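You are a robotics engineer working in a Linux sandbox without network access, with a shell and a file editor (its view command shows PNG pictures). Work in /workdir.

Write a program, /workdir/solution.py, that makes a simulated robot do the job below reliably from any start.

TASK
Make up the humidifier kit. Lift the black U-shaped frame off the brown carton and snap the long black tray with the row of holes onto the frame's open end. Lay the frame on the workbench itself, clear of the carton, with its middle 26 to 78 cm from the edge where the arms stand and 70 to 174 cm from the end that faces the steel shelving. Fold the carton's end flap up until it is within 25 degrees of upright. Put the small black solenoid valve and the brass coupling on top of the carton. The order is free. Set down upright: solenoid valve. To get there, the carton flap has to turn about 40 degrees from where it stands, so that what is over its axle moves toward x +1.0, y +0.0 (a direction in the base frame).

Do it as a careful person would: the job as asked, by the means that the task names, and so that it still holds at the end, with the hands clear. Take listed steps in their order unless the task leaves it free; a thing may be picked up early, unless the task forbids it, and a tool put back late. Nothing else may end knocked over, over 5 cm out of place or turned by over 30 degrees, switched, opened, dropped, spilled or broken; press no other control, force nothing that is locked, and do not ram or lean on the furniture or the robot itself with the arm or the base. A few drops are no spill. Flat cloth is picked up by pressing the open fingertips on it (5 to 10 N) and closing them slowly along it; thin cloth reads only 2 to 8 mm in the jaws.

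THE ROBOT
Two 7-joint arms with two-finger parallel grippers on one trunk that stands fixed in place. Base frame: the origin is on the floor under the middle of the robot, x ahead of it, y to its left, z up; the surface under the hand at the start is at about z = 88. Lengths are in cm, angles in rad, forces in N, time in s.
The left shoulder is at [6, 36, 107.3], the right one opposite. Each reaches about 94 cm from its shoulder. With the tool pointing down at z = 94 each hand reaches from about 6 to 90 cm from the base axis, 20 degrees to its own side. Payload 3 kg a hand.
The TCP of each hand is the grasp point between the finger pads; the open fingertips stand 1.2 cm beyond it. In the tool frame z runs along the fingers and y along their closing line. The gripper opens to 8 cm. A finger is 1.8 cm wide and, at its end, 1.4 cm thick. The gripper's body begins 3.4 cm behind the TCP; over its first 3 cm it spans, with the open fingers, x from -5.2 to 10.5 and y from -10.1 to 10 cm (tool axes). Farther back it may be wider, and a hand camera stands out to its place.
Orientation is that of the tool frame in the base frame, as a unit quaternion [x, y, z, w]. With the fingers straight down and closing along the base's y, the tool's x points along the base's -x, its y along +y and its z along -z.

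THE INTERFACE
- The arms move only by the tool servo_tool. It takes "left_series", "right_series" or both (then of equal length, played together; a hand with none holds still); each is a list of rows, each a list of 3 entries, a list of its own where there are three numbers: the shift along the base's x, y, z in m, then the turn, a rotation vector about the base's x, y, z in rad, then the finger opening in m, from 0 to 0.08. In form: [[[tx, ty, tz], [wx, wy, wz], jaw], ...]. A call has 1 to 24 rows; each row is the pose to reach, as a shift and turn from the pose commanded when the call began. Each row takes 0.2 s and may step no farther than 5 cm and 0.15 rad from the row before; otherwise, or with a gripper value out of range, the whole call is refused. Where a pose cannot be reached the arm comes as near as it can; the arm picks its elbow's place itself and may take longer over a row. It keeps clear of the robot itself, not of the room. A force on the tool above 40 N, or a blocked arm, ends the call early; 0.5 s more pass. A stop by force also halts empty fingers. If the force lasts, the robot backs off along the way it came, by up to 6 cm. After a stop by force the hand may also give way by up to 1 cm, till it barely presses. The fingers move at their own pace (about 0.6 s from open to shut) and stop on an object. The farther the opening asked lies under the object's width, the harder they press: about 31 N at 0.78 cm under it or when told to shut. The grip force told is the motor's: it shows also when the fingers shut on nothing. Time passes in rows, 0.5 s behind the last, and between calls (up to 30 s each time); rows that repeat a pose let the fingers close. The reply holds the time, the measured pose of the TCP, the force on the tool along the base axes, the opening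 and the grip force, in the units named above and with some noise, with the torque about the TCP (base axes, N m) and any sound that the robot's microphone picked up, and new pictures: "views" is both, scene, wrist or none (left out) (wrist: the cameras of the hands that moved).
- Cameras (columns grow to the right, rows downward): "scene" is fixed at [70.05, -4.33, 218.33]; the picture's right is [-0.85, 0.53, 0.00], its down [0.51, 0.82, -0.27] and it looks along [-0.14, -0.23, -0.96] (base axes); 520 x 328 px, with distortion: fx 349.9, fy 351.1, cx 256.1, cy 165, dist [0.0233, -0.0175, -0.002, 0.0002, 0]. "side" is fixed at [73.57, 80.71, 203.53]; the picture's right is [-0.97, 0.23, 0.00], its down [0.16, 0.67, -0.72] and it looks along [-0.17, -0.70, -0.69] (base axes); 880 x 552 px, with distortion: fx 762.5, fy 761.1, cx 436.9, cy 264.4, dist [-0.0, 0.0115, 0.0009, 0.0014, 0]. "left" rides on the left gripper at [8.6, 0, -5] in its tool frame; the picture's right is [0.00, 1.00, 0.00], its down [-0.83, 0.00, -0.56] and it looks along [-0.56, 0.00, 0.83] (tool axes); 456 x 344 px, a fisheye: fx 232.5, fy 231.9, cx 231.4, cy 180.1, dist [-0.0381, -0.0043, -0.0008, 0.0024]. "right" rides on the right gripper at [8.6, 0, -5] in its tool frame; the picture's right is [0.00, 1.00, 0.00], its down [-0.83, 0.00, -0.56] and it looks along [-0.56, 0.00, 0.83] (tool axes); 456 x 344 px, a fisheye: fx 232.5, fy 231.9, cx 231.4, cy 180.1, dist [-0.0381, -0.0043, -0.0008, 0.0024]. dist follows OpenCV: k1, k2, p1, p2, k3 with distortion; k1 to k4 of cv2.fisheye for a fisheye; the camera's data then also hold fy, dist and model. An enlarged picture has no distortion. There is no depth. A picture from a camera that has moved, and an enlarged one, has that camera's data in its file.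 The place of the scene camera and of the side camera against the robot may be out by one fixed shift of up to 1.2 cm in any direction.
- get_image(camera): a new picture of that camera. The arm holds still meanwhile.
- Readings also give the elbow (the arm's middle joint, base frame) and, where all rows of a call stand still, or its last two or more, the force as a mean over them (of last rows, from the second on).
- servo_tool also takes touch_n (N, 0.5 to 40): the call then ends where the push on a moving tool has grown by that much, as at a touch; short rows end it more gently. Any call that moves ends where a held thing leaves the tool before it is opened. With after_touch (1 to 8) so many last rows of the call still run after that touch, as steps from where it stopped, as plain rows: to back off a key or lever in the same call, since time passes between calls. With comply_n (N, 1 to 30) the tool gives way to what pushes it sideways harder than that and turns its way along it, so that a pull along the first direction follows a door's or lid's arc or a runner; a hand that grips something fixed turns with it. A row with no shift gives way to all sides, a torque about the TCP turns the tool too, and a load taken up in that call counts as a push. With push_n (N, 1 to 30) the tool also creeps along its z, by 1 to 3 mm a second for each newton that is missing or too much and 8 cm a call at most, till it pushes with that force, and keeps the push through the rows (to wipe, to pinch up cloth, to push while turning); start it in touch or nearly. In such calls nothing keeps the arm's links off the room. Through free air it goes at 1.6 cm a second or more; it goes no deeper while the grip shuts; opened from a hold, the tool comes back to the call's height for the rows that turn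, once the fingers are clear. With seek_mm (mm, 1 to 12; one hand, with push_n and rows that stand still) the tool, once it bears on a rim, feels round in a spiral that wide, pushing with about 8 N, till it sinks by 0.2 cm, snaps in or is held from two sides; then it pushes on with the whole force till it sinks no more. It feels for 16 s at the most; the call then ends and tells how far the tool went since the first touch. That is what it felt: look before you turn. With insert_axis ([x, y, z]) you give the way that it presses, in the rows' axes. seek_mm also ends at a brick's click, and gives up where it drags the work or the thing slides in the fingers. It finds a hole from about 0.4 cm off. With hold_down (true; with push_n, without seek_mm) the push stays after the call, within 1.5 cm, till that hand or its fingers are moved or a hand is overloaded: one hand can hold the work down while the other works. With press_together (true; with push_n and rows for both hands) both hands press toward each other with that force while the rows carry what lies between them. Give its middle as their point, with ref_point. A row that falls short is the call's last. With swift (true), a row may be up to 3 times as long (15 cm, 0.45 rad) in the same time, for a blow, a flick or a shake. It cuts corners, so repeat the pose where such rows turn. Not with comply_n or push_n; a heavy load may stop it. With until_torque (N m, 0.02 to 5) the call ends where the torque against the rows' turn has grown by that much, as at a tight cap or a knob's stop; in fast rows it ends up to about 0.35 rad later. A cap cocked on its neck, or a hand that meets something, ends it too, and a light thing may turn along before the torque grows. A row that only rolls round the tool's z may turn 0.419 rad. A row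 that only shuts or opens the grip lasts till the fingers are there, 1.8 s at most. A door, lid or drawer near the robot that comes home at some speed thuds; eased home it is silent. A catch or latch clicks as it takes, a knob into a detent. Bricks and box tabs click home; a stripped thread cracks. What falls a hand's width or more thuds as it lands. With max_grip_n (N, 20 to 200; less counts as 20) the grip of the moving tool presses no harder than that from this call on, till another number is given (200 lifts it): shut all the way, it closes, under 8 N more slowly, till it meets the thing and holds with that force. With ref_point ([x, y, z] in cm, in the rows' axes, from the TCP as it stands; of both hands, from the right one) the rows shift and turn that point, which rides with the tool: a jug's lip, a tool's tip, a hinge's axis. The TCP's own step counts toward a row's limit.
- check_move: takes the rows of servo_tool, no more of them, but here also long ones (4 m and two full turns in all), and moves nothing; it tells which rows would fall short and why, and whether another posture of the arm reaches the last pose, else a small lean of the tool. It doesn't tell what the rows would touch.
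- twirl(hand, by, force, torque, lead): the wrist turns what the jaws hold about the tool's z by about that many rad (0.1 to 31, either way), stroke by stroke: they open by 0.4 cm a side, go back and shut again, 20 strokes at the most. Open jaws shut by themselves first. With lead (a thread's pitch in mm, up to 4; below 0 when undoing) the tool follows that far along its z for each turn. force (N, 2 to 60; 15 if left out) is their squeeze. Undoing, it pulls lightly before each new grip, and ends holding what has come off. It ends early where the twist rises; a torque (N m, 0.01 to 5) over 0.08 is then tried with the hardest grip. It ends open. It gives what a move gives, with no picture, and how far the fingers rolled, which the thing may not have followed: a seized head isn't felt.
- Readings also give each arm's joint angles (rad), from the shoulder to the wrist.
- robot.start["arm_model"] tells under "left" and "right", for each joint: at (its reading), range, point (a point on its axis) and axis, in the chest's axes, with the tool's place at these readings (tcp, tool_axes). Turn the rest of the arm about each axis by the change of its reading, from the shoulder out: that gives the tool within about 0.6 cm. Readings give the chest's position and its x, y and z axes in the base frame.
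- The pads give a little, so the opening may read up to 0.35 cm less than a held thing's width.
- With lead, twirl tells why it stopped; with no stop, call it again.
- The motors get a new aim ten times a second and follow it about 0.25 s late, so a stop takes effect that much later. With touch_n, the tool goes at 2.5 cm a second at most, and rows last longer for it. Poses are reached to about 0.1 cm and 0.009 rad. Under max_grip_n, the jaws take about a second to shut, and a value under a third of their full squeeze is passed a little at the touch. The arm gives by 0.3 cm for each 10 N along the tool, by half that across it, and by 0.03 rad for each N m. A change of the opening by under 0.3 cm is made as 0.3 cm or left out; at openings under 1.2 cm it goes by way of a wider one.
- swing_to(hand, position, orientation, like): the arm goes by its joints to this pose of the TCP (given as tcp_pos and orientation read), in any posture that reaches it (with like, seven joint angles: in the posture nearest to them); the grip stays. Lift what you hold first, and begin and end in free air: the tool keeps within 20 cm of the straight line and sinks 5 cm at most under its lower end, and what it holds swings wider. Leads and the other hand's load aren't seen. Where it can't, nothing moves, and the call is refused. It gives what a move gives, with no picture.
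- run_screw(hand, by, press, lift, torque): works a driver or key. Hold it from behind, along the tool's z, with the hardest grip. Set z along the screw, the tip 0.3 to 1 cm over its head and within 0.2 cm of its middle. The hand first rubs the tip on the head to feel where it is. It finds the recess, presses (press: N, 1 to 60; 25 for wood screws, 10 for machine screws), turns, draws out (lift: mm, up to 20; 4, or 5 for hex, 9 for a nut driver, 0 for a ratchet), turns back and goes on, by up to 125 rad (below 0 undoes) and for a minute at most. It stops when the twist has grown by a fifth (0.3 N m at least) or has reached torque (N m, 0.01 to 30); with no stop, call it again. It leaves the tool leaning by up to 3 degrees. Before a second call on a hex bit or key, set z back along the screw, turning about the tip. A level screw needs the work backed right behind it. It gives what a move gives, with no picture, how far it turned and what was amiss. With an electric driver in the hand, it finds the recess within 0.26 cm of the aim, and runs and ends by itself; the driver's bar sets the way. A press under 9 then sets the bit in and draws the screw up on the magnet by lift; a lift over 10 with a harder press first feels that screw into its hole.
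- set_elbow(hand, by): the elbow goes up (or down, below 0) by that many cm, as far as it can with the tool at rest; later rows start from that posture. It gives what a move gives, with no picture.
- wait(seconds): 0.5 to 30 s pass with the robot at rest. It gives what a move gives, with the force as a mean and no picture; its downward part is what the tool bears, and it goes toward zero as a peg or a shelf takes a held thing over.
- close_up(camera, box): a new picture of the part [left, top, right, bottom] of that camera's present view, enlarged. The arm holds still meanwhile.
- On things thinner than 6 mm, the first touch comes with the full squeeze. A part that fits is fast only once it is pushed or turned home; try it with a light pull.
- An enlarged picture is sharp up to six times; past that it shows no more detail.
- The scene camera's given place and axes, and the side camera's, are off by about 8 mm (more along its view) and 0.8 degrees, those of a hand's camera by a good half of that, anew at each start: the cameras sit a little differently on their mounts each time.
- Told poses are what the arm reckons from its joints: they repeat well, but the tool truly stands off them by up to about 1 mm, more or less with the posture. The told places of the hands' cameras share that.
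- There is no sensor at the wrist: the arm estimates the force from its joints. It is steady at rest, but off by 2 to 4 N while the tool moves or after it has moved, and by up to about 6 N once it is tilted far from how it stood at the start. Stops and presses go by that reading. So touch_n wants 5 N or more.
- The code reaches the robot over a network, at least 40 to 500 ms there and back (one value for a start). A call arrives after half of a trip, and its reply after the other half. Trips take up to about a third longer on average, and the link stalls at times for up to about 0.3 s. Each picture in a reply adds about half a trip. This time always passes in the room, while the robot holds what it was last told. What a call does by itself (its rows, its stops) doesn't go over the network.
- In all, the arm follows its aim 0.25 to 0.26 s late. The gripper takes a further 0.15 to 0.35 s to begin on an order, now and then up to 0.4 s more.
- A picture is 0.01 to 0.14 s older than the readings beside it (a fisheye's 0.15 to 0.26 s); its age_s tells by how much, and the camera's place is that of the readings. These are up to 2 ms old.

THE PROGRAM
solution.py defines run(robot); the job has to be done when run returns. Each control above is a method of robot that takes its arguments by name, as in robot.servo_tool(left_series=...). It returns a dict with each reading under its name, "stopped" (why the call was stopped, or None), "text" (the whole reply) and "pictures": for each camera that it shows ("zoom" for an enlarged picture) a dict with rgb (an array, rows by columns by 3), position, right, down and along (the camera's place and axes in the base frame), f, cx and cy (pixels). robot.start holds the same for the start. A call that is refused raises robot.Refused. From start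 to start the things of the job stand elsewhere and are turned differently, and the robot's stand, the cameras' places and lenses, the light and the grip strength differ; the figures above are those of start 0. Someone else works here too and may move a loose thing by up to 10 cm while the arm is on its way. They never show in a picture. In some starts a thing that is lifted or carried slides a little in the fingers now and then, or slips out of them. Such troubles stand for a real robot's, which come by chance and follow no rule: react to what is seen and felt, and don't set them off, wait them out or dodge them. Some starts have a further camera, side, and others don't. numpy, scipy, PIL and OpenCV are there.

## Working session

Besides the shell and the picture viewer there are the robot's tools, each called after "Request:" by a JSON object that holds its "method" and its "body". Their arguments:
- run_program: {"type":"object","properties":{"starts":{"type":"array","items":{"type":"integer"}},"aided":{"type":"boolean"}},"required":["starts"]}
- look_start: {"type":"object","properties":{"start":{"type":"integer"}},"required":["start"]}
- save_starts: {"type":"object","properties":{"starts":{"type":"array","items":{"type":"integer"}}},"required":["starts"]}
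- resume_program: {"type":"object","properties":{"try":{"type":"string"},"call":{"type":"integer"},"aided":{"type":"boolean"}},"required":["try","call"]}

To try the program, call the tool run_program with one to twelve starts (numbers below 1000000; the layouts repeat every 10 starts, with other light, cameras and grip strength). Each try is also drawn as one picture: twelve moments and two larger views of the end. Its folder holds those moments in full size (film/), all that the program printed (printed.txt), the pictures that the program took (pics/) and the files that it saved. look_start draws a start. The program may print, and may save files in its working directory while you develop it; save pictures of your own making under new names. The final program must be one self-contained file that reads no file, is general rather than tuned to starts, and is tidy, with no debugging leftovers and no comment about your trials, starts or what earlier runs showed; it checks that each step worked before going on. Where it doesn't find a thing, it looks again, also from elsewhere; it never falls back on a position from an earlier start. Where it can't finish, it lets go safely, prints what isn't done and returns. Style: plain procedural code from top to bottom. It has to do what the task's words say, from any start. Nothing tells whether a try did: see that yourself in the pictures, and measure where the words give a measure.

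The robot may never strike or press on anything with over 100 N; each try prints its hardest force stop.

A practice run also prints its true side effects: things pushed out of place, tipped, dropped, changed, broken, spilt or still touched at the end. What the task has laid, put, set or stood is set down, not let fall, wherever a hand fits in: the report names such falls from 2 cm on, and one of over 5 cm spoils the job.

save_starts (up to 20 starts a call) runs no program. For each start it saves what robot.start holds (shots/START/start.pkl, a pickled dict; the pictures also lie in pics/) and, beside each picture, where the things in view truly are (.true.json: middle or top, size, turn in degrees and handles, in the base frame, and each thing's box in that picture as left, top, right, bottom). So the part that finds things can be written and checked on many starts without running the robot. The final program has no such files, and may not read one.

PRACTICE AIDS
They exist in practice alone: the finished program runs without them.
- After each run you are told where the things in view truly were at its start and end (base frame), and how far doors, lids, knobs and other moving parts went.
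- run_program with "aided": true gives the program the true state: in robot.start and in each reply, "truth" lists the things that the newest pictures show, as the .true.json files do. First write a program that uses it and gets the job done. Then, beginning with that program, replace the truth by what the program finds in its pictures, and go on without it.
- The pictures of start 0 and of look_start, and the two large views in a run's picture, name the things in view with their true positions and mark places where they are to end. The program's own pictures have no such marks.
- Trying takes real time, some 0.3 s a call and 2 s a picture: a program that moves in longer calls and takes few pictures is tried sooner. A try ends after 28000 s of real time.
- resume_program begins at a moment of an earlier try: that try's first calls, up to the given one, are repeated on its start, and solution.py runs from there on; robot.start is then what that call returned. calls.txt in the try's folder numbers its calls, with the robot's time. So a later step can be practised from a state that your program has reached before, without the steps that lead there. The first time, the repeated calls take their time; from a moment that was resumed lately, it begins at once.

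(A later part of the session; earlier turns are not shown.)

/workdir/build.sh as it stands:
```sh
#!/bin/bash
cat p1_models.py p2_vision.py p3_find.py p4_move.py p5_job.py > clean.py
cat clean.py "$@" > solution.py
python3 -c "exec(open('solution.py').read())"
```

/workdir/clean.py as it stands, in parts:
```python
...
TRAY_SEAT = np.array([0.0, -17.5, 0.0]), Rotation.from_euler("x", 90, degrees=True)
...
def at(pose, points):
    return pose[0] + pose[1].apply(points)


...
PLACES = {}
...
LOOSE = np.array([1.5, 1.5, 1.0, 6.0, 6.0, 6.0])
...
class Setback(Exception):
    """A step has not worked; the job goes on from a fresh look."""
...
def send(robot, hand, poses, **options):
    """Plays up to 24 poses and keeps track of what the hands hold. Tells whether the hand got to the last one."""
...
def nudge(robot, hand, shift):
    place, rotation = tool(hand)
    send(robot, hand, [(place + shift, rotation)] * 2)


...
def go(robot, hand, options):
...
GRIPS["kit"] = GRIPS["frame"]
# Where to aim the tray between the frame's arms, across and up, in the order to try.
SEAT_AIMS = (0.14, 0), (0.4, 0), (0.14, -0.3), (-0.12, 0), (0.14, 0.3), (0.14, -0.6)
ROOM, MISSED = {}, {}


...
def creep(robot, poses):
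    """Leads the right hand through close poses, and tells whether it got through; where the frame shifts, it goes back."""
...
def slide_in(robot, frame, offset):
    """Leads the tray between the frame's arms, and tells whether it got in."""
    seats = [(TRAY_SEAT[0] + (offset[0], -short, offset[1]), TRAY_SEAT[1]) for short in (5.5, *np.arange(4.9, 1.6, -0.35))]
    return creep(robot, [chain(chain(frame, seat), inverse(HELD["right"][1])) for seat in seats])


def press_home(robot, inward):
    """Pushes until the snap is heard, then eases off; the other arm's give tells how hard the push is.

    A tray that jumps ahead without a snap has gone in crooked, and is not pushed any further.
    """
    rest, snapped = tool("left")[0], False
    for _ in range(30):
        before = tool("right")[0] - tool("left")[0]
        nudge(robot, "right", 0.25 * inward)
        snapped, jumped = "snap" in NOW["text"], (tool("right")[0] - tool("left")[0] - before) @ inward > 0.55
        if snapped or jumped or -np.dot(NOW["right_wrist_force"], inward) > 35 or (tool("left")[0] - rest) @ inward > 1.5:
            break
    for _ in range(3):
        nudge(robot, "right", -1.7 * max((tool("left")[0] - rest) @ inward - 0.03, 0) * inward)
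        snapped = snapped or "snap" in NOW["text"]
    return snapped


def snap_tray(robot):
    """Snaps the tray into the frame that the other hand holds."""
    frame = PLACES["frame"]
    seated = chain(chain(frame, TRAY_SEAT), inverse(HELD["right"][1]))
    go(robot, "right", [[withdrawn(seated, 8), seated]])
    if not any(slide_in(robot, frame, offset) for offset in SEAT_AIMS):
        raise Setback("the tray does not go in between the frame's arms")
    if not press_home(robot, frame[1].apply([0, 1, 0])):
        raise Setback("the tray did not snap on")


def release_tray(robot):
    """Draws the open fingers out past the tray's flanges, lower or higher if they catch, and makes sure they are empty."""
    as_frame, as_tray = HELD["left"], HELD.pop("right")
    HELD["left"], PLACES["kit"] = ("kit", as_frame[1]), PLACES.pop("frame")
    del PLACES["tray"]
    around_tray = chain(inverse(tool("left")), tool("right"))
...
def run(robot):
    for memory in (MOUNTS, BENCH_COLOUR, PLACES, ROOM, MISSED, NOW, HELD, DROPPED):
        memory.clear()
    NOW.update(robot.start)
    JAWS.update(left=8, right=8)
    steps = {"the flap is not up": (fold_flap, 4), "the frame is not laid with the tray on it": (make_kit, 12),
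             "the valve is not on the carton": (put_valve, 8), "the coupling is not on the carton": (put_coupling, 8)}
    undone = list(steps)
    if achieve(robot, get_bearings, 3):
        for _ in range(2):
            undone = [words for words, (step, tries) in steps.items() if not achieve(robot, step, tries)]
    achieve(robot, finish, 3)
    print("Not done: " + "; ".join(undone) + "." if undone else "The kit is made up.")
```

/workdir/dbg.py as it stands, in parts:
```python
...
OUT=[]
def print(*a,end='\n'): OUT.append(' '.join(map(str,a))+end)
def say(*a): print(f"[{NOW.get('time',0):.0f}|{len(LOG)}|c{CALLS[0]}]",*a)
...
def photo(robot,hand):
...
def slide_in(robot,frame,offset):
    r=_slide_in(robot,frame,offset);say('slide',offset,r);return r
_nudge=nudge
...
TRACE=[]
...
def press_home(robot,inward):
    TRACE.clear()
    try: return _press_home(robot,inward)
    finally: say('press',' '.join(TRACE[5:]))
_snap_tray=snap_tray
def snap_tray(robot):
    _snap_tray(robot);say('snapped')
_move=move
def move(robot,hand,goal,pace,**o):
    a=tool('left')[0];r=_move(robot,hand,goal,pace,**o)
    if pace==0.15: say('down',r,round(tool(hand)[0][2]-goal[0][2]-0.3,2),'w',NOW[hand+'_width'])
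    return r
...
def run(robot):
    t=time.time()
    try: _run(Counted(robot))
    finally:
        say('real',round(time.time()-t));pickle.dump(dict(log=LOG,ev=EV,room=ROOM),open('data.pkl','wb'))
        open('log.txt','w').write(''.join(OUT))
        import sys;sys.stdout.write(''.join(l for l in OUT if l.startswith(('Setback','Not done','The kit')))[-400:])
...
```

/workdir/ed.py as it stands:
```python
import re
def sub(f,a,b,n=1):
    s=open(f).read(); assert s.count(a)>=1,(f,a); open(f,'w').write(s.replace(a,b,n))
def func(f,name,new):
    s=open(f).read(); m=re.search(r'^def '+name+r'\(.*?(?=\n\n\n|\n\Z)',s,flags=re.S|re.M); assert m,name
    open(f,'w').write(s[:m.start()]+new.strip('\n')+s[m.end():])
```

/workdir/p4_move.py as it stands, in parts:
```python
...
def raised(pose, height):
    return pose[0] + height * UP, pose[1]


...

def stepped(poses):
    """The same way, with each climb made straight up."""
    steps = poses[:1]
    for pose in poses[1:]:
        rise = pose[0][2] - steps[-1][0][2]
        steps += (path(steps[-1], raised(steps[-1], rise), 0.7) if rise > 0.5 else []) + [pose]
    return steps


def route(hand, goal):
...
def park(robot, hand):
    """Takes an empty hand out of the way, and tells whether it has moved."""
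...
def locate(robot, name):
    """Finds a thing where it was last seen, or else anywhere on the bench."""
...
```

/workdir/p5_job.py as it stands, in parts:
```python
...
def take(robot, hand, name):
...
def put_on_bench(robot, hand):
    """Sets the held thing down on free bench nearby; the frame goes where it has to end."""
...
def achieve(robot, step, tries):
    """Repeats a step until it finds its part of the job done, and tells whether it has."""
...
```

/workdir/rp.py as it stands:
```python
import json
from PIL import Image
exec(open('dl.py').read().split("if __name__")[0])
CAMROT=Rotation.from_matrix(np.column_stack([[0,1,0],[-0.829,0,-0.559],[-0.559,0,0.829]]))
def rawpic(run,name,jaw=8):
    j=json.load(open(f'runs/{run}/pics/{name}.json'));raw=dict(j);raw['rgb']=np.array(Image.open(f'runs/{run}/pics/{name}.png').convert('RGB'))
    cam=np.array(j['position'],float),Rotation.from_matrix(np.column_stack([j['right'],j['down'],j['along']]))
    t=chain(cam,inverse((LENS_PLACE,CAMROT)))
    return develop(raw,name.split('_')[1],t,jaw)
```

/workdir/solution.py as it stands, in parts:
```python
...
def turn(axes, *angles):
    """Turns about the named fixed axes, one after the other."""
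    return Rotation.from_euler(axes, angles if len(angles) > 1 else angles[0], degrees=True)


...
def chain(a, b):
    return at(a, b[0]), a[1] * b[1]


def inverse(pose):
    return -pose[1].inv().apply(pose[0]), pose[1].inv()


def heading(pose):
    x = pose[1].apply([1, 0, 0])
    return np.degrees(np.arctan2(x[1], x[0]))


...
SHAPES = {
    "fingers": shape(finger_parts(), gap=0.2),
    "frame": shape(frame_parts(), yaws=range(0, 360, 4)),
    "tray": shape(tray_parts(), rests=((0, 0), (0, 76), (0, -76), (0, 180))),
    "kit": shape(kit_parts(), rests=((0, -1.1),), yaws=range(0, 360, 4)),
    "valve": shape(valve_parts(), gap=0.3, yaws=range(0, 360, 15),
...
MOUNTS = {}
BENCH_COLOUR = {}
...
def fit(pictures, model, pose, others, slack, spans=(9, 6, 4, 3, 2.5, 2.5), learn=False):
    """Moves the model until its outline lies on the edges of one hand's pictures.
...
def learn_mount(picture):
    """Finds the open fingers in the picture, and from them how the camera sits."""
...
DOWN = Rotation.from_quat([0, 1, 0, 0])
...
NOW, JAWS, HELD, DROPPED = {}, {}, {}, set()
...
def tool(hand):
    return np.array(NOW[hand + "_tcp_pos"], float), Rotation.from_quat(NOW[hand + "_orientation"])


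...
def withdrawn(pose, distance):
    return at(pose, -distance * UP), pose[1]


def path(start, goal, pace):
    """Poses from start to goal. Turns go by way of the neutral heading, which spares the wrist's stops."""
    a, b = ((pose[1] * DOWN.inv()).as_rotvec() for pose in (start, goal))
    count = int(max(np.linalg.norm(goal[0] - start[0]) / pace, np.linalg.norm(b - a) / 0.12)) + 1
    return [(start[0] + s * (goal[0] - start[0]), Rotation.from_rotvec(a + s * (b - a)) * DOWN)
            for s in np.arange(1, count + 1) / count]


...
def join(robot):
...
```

View /workdir/v/t.png

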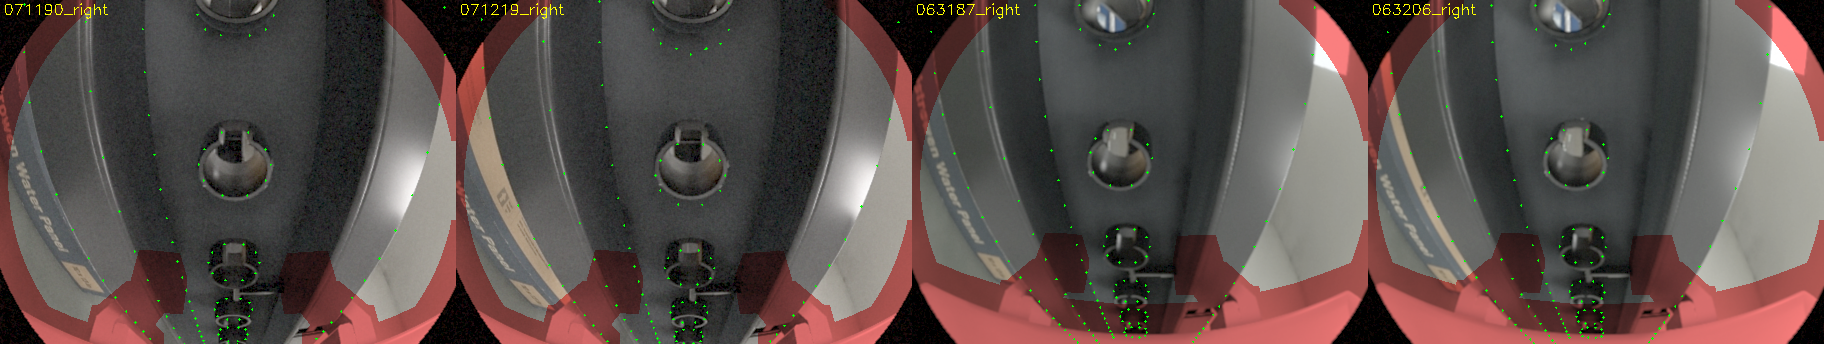

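```bash
cd /workdir; cat > mkprobe2.py <<'EOF'
"""usage: mkprobe2.py RUN probe.py : probe with the right camera's mount learnt from that run's pictures"""
import sys,subprocess,glob,os
subprocess.run(['./build.sh','dbg.py'])
exec(open('rp.py').read())
base=sys.argv[1]
first=sorted(glob.glob(f'runs/{base}/pics/*_right.png'),key=lambda f:int(os.path.basename(f).split('_')[0]))[1]
learn_mount(rawpic(base,os.path.basename(first)[:-4]))
s=open('solution.py').read()+f'''
import re
def tell(*a): __import__('sys').stdout.write(' '.join(map(str,a))+'\\n')
def truth(robot):
    p=photo(robot,'right')
    f,y=TRUTH.get('new pad frame',{{}}),TRUTH.get('clean distribution tray',{{}})
    return p,f"F {{f.get('centre')}} {{f.get('yaw')}} T {{y.get('centre')}} {{y.get('yaw')}}"
def _run(robot):
    NOW.update(robot.start);JAWS.update(left=0,right=0)
    MOUNTS['right']=dict(error=np.array({MOUNTS['right']['error'].tolist()}),weight=np.array({MOUNTS['right']['weight'].tolist()}))
    BENCH_COLOUR['right']=np.float32({BENCH_COLOUR['right'].tolist()})
    HELD['right']='tray',inverse((np.array([0,0,0.4]),DOWN))
    probe(robot)
'''+open(sys.argv[2]).read()
open('solution.py','w').write(s)
EOF
cat > e37.py <<'EOF'
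def probe(robot):
    start=tool('right');SL=np.array([0.5,0.5,0.1,0.5,0.5,3])
    def seen(tag):
        p,t=truth(robot);g=chain(tool('right'),HELD['right'][1])
        ps=fit([p],SHAPES['tray'],g,{},SL)
        tell(tag,t,'fit',np.round(ps[0],2),round(heading(ps),1),'hand',round(heading(g),1),'L',np.round(tool('left')[0],2),round(heading((0,tool('left')[1]*DOWN)),2),NOW['left_torque'][2])
        return ps
    seen('start')
    for d in np.arange(0.6,3.9,0.35)[:10]:
        move(robot,'right',withdrawn(start,-d),1);ps=seen(round(5.5-d,2))
    HELD['right']='tray',chain(inverse(tool('right')),ps)
    straight=(ps[0],turn('z',-heading(ps))*ps[1])
    move(robot,'right',chain(straight,inverse(HELD['right'][1])),0.3);seen('straight')
    TRACE.clear();tell(press_home(robot,np.array([0,1.,0])),' '.join(TRACE));seen('after')
EOF
python3 mkprobe2.py 070_start93 e37.py
```

```text
(no output)
```

Request:
{"method": "resume_program", "body": {"try": "070_start93", "call": 150, "aided": true}}

```text
start 93: the program ran to its end; ended at 336 s after 38 calls; force stops 0; side effects: water tray tipped; pad frame is still touched; water tray is still touched; picture: runs/072_start93/film.png
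truly, at the start (base frame, cm): new pad frame middle [48.0, -4.8, 95.8], turned 180.0 degrees; grey workbench top [77.0, -35.0, 88.0], turned -90.0 degrees; carton flap middle [26.1, -2.0, 89.7], turned to 45.0 degrees (shut 0.0, open 170.0); brass coupling middle [67.1, -66.9, 89.4], turned -112.0 degrees; water panel carton middle [45.1, -2.0, 90.5], turned 0.0 degrees; solenoid valve middle [73.9, -29.3, 90.9], turned 8.0 degrees; clean distribution tray middle [50.0, -35.0, 90.5], turned 0.0 degrees
truly, at the end (base frame, cm): new pad frame middle [49.2, -0.8, 105.4], turned -180.0 degrees; grey workbench top [77.0, -35.0, 88.0], turned -90.0 degrees; carton flap middle [27.7, -1.9, 90.3], turned to 18.5 degrees (shut 0.0, open 170.0); brass coupling middle [67.1, -66.9, 89.4], turned -112.0 degrees; water panel carton middle [45.8, -2.0, 90.5], turned 0.0 degrees; solenoid valve middle [73.9, -29.3, 90.9], turned 8.0 degrees; clean distribution tray middle [49.5, -17.6, 105.3], turned -2.0 degrees; tuck tongue middle [27.7, -1.9, 92.7], turned to 0.3 degrees (shut 0.0, open 95.0); ink pad middle [60.4, 48.5, 88.6], turned -90.0 degrees; ink pad lid middle [67.8, 48.5, 88.2], turned to 180.0 degrees (shut 0.0, open 180.0)
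truly, parts that move: carton flap turns from 0 (shut) to 170 (open) degrees: 45 at the start, 18.5 to 45 on the way, 18.5 at the end; ink pad lid turns from 0 (shut) to 180 (open) degrees: 180 at the start, 180 to 180 on the way, 180 at the end; tuck tongue turns from 0 (shut) to 95 (open) degrees: -0 at the start, -0 to 0.3 on the way, 0.3 at the end; parcel scale tare button slides from 0 (shut) to 2 (open) mm: -0 at the start, -0 to -0 on the way, -0 at the end
start F [49.1, -0.8, 105.4] -180.0 T [49.5, -23.7, 105.3] 0.0 fit [ 49.29 -23.77 105.14] 0.3 hand 0.6 L [ 48.98  16.32 107.76] 0.23 -0.12
4.9 F [49.1, -0.8, 105.4] -180.0 T [49.5, -23.0, 105.3] 0.0 fit [ 49.29 -23.14 105.16] 0.5 hand 0.6 L [ 48.98  16.33 107.76] 0.23 -0.13
4.55 F [49.1, -0.8, 105.4] -180.0 T [49.5, -22.8, 105.3] 0.0 fit [ 49.29 -22.87 105.15] 0.1 hand 0.6 L [ 48.98  16.32 107.76] 0.23 -0.13
4.2 F [49.1, -0.8, 105.4] -180.0 T [49.5, -22.3, 105.3] 0.0 fit [ 49.26 -22.45 105.18] 0.4 hand 0.6 L [ 48.98  16.32 107.76] 0.23 -0.13
3.85 F [49.1, -0.8, 105.4] -180.0 T [49.5, -22.1, 105.3] 0.0 fit [ 49.29 -22.2  105.17] 0.4 hand 0.6 L [ 48.98  16.32 107.76] 0.23 -0.13
3.5 F [49.1, -0.8, 105.4] -180.0 T [49.4, -21.7, 105.3] 0.0 fit [ 49.18 -21.76 105.12] 0.2 hand 0.6 L [ 48.98  16.32 107.76] 0.23 -0.03
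3.15 F [49.1, -0.8, 105.4] -180.0 T [49.5, -21.3, 105.4] 0.0 fit [ 49.27 -21.36 105.19] 0.3 hand 0.6 L [ 48.98  16.32 107.76] 0.34 0.11
2.8 F [49.1, -0.8, 105.4] -180.0 T [49.5, -21.0, 105.3] 0.0 fit [ 49.28 -21.08 105.18] 0.3 hand 0.6 L [ 48.98  16.33 107.76] 0.34 0.1
2.45 F [49.1, -0.8, 105.4] -180.0 T [49.4, -20.6, 105.3] 0.0 fit [ 49.23 -20.74 105.11] 0.2 hand 0.6 L [ 48.98  16.32 107.76] 0.23 0.04
2.1 F [49.1, -0.8, 105.4] -180.0 T [49.5, -20.3, 105.4] 0.0 fit [ 49.21 -20.38 105.2 ] 0.3 hand 0.6 L [ 48.98  16.33 107.76] 0.23 0.08
1.75 F [49.1, -0.8, 105.4] -180.0 T [49.5, -19.9, 105.3] 0.0 fit [ 49.25 -20.01 105.19] 0.2 hand 0.6 L [ 48.98  16.32 107.76] 0.34 0.1
straight F [49.2, -0.8, 105.4] -180.0 T [49.5, -19.9, 105.3] 0.0 fit [ 49.14 -20.03 105.15] -0.5 hand -0.3 L [ 48.98  16.33 107.77] 0.34 0.02
False -4/36.51 -5/36.23 -5/35.99 -5/35.68 -4/35.52 -2/35.36 1/35.30 4/35.24 6/35.27 12/35.19 3/34.50 0/34.45 -1/34.45 -1/34.46
after F [49.2, -0.8, 105.4] -180.0 T [49.5, -17.6, 105.3] -2.0 fit [ 49.29 -17.74 105.17] -2.3 hand -0.6 L [ 48.99  16.37 107.78] 0.46 0.05
```

```bash
cd /workdir; cat > e38.py <<'EOF'
def probe(robot):
    start=tool('right');tell('free',NOW['left_torque'])
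    for d in np.arange(0.6,3.9,0.35)[:10]: move(robot,'right',withdrawn(start,-d),1)
    inside=withdrawn(start,-3.75);o=[]
    tell(truth(robot)[1],np.round(inside[0],2),NOW['left_torque'])
    for x in np.r_[0:0.31:0.1,0.2:-1.05:-0.1,-0.9:0.01:0.1]:
        send(robot,'right',[(inside[0]+(x,0,0),inside[1])]*2)
        o.append(f"{tool('right')[0][0]-inside[0][0]:.2f}:{NOW['left_torque'][2]:.2f}/{heading((0,tool('left')[1]*DOWN)):.1f}")
        if abs(x+1)<0.01 or abs(x-0.3)<0.01: o.append('\n'+truth(robot)[1]+'\n')
    tell(' '.join(o))
    send(robot,'right',[(inside[0]+(-0.35,0,0),inside[1])]*2);tell(truth(robot)[1])
    TRACE.clear();tell(press_home(robot,np.array([0,1.,0])),' '.join(TRACE));tell(truth(robot)[1])
EOF
python3 mkprobe2.py 070_start93 e38.py
```

```text
(no output)
```

Request:
{"method": "resume_program", "body": {"try": "070_start93", "call": 150, "aided": true}}

```text
start 93: the program ran to its end; ended at 360 s after 58 calls; force stops 0; side effects: pad frame is still touched; water tray is still touched; picture: runs/073_start93/film.png
truly, at the start (base frame, cm): new pad frame middle [48.0, -4.8, 95.8], turned 180.0 degrees; grey workbench top [77.0, -35.0, 88.0], turned -90.0 degrees; carton flap middle [26.1, -2.0, 89.7], turned to 45.0 degrees (shut 0.0, open 170.0); brass coupling middle [67.1, -66.9, 89.4], turned -112.0 degrees; water panel carton middle [45.1, -2.0, 90.5], turned 0.0 degrees; solenoid valve middle [73.9, -29.3, 90.9], turned 8.0 degrees; clean distribution tray middle [50.0, -35.0, 90.5], turned 0.0 degrees
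truly, at the end (base frame, cm): new pad frame middle [49.1, -0.8, 105.4], turned -180.0 degrees; grey workbench top [77.0, -35.0, 88.0], turned -90.0 degrees; carton flap middle [27.7, -1.9, 90.3], turned to 18.5 degrees (shut 0.0, open 170.0); brass coupling middle [67.1, -66.9, 89.4], turned -112.0 degrees; water panel carton middle [45.8, -2.0, 90.5], turned 0.0 degrees; solenoid valve middle [73.9, -29.3, 90.9], turned 8.0 degrees; clean distribution tray middle [49.2, -18.3, 105.3], turned 0.0 degrees; tuck tongue middle [27.7, -1.9, 92.7], turned to 0.3 degrees (shut 0.0, open 95.0); ink pad middle [60.4, 48.5, 88.6], turned -90.0 degrees; ink pad lid middle [67.8, 48.5, 88.2], turned to 180.0 degrees (shut 0.0, open 180.0)
truly, parts that move: carton flap turns from 0 (shut) to 170 (open) degrees: 45 at the start, 18.5 to 45 on the way, 18.5 at the end; tuck tongue turns from 0 (shut) to 95 (open) degrees: 0.3 at the start, 0.3 to 0.3 on the way, 0.3 at the end; ink pad lid turns from 0 (shut) to 180 (open) degrees: 180 at the start, 180 to 180 on the way, 180 at the end
free [0.32, -0.08, -0.13]
F [49.1, -0.8, 105.4] -180.0 T [49.5, -19.9, 105.3] 0.0 [ 49.33 -20.38 105.14] [0.24, -0.15, 0.03]
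0.02:0.03/0.3 0.12:0.17/0.5 0.18:0.12/0.5 0.24:0.51/0.5 
F [49.3, -0.8, 105.4] -179.0 T [49.7, -20.0, 105.3] 0.0
 0.24:0.45/0.5 0.08:0.27/0.2 0.08:0.27/0.2 -0.14:-0.08/-0.1 -0.26:0.02/0.3 -0.24:0.01/0.3 -0.40:-0.12/0.2 -0.50:-0.15/0.1 -0.59:-0.18/0.0 -0.67:-0.23/-0.1 -0.83:-0.43/-0.1 -0.88:-0.46/-0.1 -0.99:-0.46/-0.2 
F [48.9, -0.8, 105.4] 180.0 T [48.5, -19.9, 105.3] 0.0
 -0.92:-0.41/-0.1 -0.81:-0.41/0.1 -0.70:-0.31/0.3 -0.62:-0.16/0.3 -0.51:-0.14/0.6 -0.40:-0.01/0.2 -0.29:-0.02/0.2 -0.18:0.06/0.3 -0.11:0.12/0.5 -0.03:0.17/0.5
F [49.0, -0.8, 105.4] 180.0 T [49.1, -19.9, 105.3] 0.0
True -2/36.56 -2/36.27 -3/35.96 -4/35.76 -3/35.49 -2/35.37 1/35.29 5/35.24 9/35.24 9/35.21 9/35.26 13/35.15S 1/35.17 -2/35.16 -2/35.16
F [49.1, -0.8, 105.4] -180.0 T [49.2, -18.3, 105.3] 0.0
```

```bash
cd /workdir; grep -h " press " runs/*/log.txt | grep -oE "[-0-9]+/3[0-9.]+S" | tr -d S | sort -t/ -k2 -n | tr '\n' ' ' | cut -c1-900; echo; grep -h " press " runs/*/log.txt | grep -v S | cut -c1-200 | tail -6; cat > e39.py <<'EOF'
def probe(robot):
    start=tool('right');start=(start[0]+(-0.72,0,0),start[1])
    tell(creep(robot,[start]+[withdrawn(start,-d) for d in np.arange(0.6,3.9,0.35)[:10]]),truth(robot)[1])
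    TRACE.clear();tell(press_home(robot,np.array([0,1.,0])),' '.join(TRACE))
    p,t=truth(robot);g=chain(tool('right'),HELD['right'][1])
    tell(t,heading(fit([p],SHAPES['tray'],g,{},np.array([0.3,0.5,0.1,0.5,0.5,3])))-heading(g))
EOF
python3 mkprobe2.py 070_start93 e39.py
```

```text
21/34.96 14/34.98 23/34.98 33/34.98 19/34.99 23/35.00 25/35.01 19/35.02 22/35.02 22/35.03 23/35.03 25/35.03 20/35.05 23/35.05 27/35.05 28/35.05 24/35.06 28/35.06 18/35.07 19/35.07 19/35.07 19/35.07 23/35.07 24/35.07 24/35.07 16/35.08 23/35.09 24/35.09 24/35.09 15/35.10 17/35.10 19/35.10 26/35.10 13/35.11 18/35.11 14/35.12 23/35.12 24/35.12 25/35.12 21/35.13 23/35.13 25/35.13 28/35.13 18/35.14 19/35.14 29/35.14 13/35.15 21/35.15 22/35.15 16/35.16 24/35.18 24/35.19 22/35.20 22/35.21 22/35.24 19/35.25 17/35.43 14/35.50 19/35.51 25/35.51 21/35.53 23/35.53 24/35.54 22/35.55 

[284|0|c19] press 1/35.47 4/35.37 7/35.36 7/35.35 9/35.35 16/35.33 17/35.33 20/35.33 21/35.27 15/34.47 5/34.45 4/34.48 3/34.48
[245|0|c19] press 
[245|0|c19] press 
[258|0|c14] press 22/35.06 25/35.06 28/35.10 31/35.05 33/35.09 37/35.08 12/35.05 6/35.11 5/35.10
[331|0|c27] press 
[334|12|c37] press -2/35.36 1/35.30 4/35.24 6/35.27 12/35.19 3/34.50 0/34.45 -1/34.45 -1/34.46
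```

Request:
{"method": "resume_program", "body": {"try": "070_start93", "call": 150, "aided": true}}

```text
start 93: the program ran to its end; ended at 336 s after 39 calls; force stops 0; side effects: water tray tipped; pad frame is still touched; water tray is still touched; picture: runs/074_start93/film.png
truly, at the start (base frame, cm): new pad frame middle [48.0, -4.8, 95.8], turned 180.0 degrees; grey workbench top [77.0, -35.0, 88.0], turned -90.0 degrees; carton flap middle [26.1, -2.0, 89.7], turned to 45.0 degrees (shut 0.0, open 170.0); brass coupling middle [67.1, -66.9, 89.4], turned -112.0 degrees; water panel carton middle [45.1, -2.0, 90.5], turned 0.0 degrees; solenoid valve middle [73.9, -29.3, 90.9], turned 8.0 degrees; clean distribution tray middle [50.0, -35.0, 90.5], turned 0.0 degrees
truly, at the end (base frame, cm): new pad frame middle [49.0, -0.8, 105.4], turned -180.0 degrees; grey workbench top [77.0, -35.0, 88.0], turned -90.0 degrees; carton flap middle [27.7, -1.9, 90.3], turned to 18.5 degrees (shut 0.0, open 170.0); brass coupling middle [67.1, -66.9, 89.4], turned -112.0 degrees; water panel carton middle [45.8, -2.0, 90.5], turned 0.0 degrees; solenoid valve middle [73.9, -29.3, 90.9], turned 8.0 degrees; clean distribution tray middle [48.9, -20.1, 105.3], turned 8.0 degrees; tuck tongue middle [27.7, -1.9, 92.7], turned to 0.3 degrees (shut 0.0, open 95.0); ink pad middle [60.4, 48.5, 88.6], turned -90.0 degrees; ink pad lid middle [67.8, 48.5, 88.2], turned to 180.0 degrees (shut 0.0, open 180.0)
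truly, parts that move: carton flap turns from 0 (shut) to 170 (open) degrees: 45 at the start, 18.5 to 45 on the way, 18.5 at the end; tuck tongue turns from 0 (shut) to 95 (open) degrees: 0.3 at the start, 0.3 to 0.3 on the way, 0.3 at the end; ink pad lid turns from 0 (shut) to 180 (open) degrees: 180 at the start, 180 to 180 on the way, 180 at the end
False F [49.1, -0.8, 105.4] -180.0 T [48.8, -23.6, 105.3] 0.0
False -3/40.13 -4/39.92 -3/39.65 -3/39.41 -2/39.17 -2/38.93 0/38.79 -0/38.58 -1/38.33 -0/38.07 1/37.81 2/37.55 0/37.30 0/37.02 3/37.02 6/37.03 8/37.04 11/37.02 14/37.04 16/37.02 19/37.01 22/37.01 25/37.00 29/36.98 32/36.97 35/36.99 37/36.96 10/36.99 1/36.95 -1/36.95
F [49.0, -0.8, 105.4] -180.0 T [48.9, -20.1, 105.3] 8.0 0.745565863090911
```

```bash
cd /workdir; cp p5_job.py p5_v70.py; cp p4_move.py p4_v70.py
cat > ch2.py <<'EOF'
from ed import *
sub('p5_job.py','''# Where to aim the tray between the frame's arms, across and up, in the order to try.
SEAT_AIMS = (0.14, 0), (0.4, 0), (0.14, -0.3), (-0.12, 0), (0.14, 0.3), (0.14, -0.6)
ROOM, MISSED = {}, {}
''','''# How to vary the tray's aim between the frame's arms, across and up, in the order to try.
SEAT_OFFSETS = np.array([(0, 0), (0.26, 0), (-0.26, 0), (0, -0.3), (0, 0.3), (0, -0.6)])
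ROOM, MISSED, AIM = {}, {}, {}
''')
func('p5_job.py','press_home','''def press_home(robot, inward):
    """Pushes until the snap is heard, then eases off; the other arm's give tells how hard the push is.

    A tray that gets past its seat without a snap has missed a catch, and is not pushed any further.
    """
    rest, snapped = tool("left")[0], False
    for _ in range(30):
        nudge(robot, "right", 0.25 * inward)
        snapped = "snap" in NOW["text"]
        past = (PLACES["tray"][0] - at(PLACES["frame"], TRAY_SEAT[0])) @ inward > 0.45
        if snapped or past or -np.dot(NOW["right_wrist_force"], inward) > 35 or (tool("left")[0] - rest) @ inward > 1.5:
            break
    for _ in range(3):
        nudge(robot, "right", -1.7 * max((tool("left")[0] - rest) @ inward - 0.03, 0) * inward)
        snapped = snapped or "snap" in NOW["text"]
    return snapped
''')
func('p5_job.py','snap_tray','''def snap_tray(robot):
    """Snaps the tray into the frame that the other hand holds.

    A tray that is off to one side turns in the fingers instead; the way it has turned corrects the next attempt's aim.
    """
    frame = PLACES["frame"]
    seated = chain(chain(frame, TRAY_SEAT), inverse(HELD["right"][1]))
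    go(robot, "right", [[withdrawn(seated, 8), seated]])
    aim = next((aim for aim in SEAT_OFFSETS + (AIM["across"], 0) if slide_in(robot, frame, aim)), None)
    if aim is None:
        raise Setback("the tray does not go in between the frame's arms")
    if not press_home(robot, frame[1].apply([0, 1, 0])):
        seen = fit([photo(robot, "right")], SHAPES["tray"], PLACES["tray"], {}, LOOSE / 2)
        AIM["across"] = aim[0] + np.clip((heading(seen) - heading(PLACES["tray"])) / 8, -0.25, 0.25)
        raise Setback("the tray did not snap on")
''')
sub('p5_job.py','''    JAWS.update(left=8, right=8)
''','''    JAWS.update(left=8, right=8)
    AIM.update(across=0.1)
''')
sub('dbg.py','''    _snap_tray(robot);say('snapped')''','''    try: _snap_tray(robot);say('snapped')
    finally: say('aim',round(AIM['across'],2))''')
sub('dbg.py','''say('slide',offset,r)''','''say('slide',np.round(offset,2).tolist(),r)''')
EOF
python3 ch2.py; ./build.sh; awk 'length>128' clean.py
cat > t46.py <<'EOF'
exec(open('rp.py').read())
import glob,os
def test(base,run,skip=0):
    MOUNTS.clear();BENCH_COLOUR.clear()
    key=lambda f:int(os.path.basename(f).split('_')[0])
    learn_mount(rawpic(base,os.path.basename(sorted(glob.glob(f'runs/{base}/pics/*_right.png'),key=key)[1])[:-4]))
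    names=[os.path.basename(f)[:-4] for f in sorted(glob.glob(f'runs/{run}/pics/*_right.png'),key=key)]
    for sl,tag in ((LOOSE/2,'L/2'),(LOOSE/3,'L/3'),(np.array([0.5,0.5,0.1,0.5,0.5,3]),'own')):
        o=[]
        for n in names[:skip or None]:
            p=rawpic(run,n,4.5);g=chain(p['tool'],inverse((np.array([0,0,0.4]),DOWN)))
            o.append(round(float(heading(fit([p],SHAPES['tray'],g,{},sl))-heading(g)),1))
        print(run,tag,o)
test('070_start93','071_start93');test('070_start93','072_start93');test('060_start81','063_start81',2)
EOF
python3 t46.py; for f in runs/056*/log.txt runs/057*/log.txt runs/058*/log.txt; do echo -n "${f:5:11}: "; grep -E "STOP|rec coupling 13" $f | sed -E 's/.*STOP.*\[([^]]*)\]$/slip(\1)/; s/.*rec coupling.* (t[0-9]+) .*/\1/' | tr '\n' ' '; echo; done | cut -c1-170; tail -12 runs/056_start35/solution.py
```

```text
071_start93 L/2 [-1.6, -1.3]
071_start93 L/3 [-1.7, -1.3]
071_start93 own [-2.0, -2.4]
072_start93 L/2 [-0.2, 0.1, -0.2, -0.2, -0.2, -0.4, -0.4, -0.2, -0.1, -0.1, -0.3, -0.2, -1.8]
072_start93 L/3 [-0.3, 0.2, -0.2, -0.2, -0.1, -0.4, -0.3, -0.2, -0.1, -0.1, -0.2, -0.3, -1.7]
072_start93 own [-0.2, 0.1, 0.0, -0.1, -0.0, -0.3, -0.3, -0.2, -0.2, -0.2, -0.3, -0.2, -1.4]
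063_start81 L/2 [0.7, 0.4]
063_start81 L/3 [0.6, 0.4]
063_start81 own [0.8, 0.5]
056_start13: t0 t0 
056_start31: t0 t0 
056_start35: t0 slip(41.11, -72.82, 92.67) t0 t0 
056_start37: t0 t0 
056_start40: t0 slip(47.13, -82.8, 92.81) t0 t0 
056_start42: t0 t0 
056_start44: t0 slip(39.12, -30.75, 97.61) t180 t180 
056_start54: t0 t0 
056_start55: t0 slip(40.21, -9.65, 97.7) t90 t90 
056_start57: t0 slip(39.37, -42.76, 95.19) t61 t60 
056_start61: t0 t0 
056_start68: t0 t0 
057_start50: slip(53.24, -78.9, 97.59) 
057_start53: 
057_start60: slip(55.0, -68.04, 90.59) 
058_start35: t0 t0 
058_start40: t0 t0 
058_start44: t0 t0 t0 
058_start55: t0 slip(40.14, -55.1, 92.77) t0 t0 
058_start57: t0 slip(38.87, -58.72, 92.84) t0 t0 
def tell(*a): __import__('sys').stdout.write(' '.join(map(str,a))+'\n')
def _run(robot):
    NOW.update(robot.start);JAWS.update(left=8,right=8)
    achieve(robot,get_bearings,3)
    def away(robot):
        locate(robot,'frame');take(robot,'left','frame');park(robot,'right');put_on_bench(robot,'left');return True
    achieve(robot,away,3)
    achieve(robot,put_coupling,8)
    lines=''.join(OUT).split('\n')
    tell(' '.join(('w'+l.split(' w ')[1].split()[0] if 'took coupling' in l else 'SLIP' if 'coupling slipped' in l else 't'+l.split(' t')[-1].split()[0] if 'rec coupling 13 True' in l else '') for l in lines).split())
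    OUT[:]=[l.replace('Setback','setback') for l in OUT]
GRIPS["coupling"]["widths"]={0: (2.0, 3.3), 90: (4.8, 5.5)}
```

```bash
cd /workdir; cat > ch3.py <<'EOF'
from ed import *
sub('p5_job.py','heading(PLACES["tray"])) / 8,','heading(PLACES["tray"])) / 6,')
func('p4_move.py','stepped','''def stepped(poses):
    """The same way at a gentle pace, with each climb made straight up."""
    steps = poses[:1]
    for pose in poses[1:]:
        rise = pose[0][2] - steps[-1][0][2]
        steps += path(steps[-1], raised(steps[-1], rise), 0.7) if rise > 0.5 else []
        steps += path(steps[-1], pose, 0.8)
    return steps
''')
EOF
python3 ch3.py
cat > e40.py <<'EOF'

def tell(*a): __import__('sys').stdout.write(' '.join(map(str,a))+'\n')
def _run(robot):
    NOW.update(robot.start);JAWS.update(left=8,right=8)
    achieve(robot,get_bearings,3)
    def away(robot):
        locate(robot,'frame');take(robot,'left','frame');park(robot,'right');put_on_bench(robot,'left');return True
    achieve(robot,away,3)
    achieve(robot,put_coupling,8)
    lines=''.join(OUT).split('\n')
    tell(' '.join(('slip'+l[l.rfind('['):] if 'left the tool' in l else 't'+l.split(' t')[-1].split()[0] if 'rec coupling 13 True' in l else '') for l in lines).split())
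    OUT[:]=[l.replace('Setback','setback') for l in OUT]
EOF
./build.sh dbg.py e40.py
```

```text
(no output)
```

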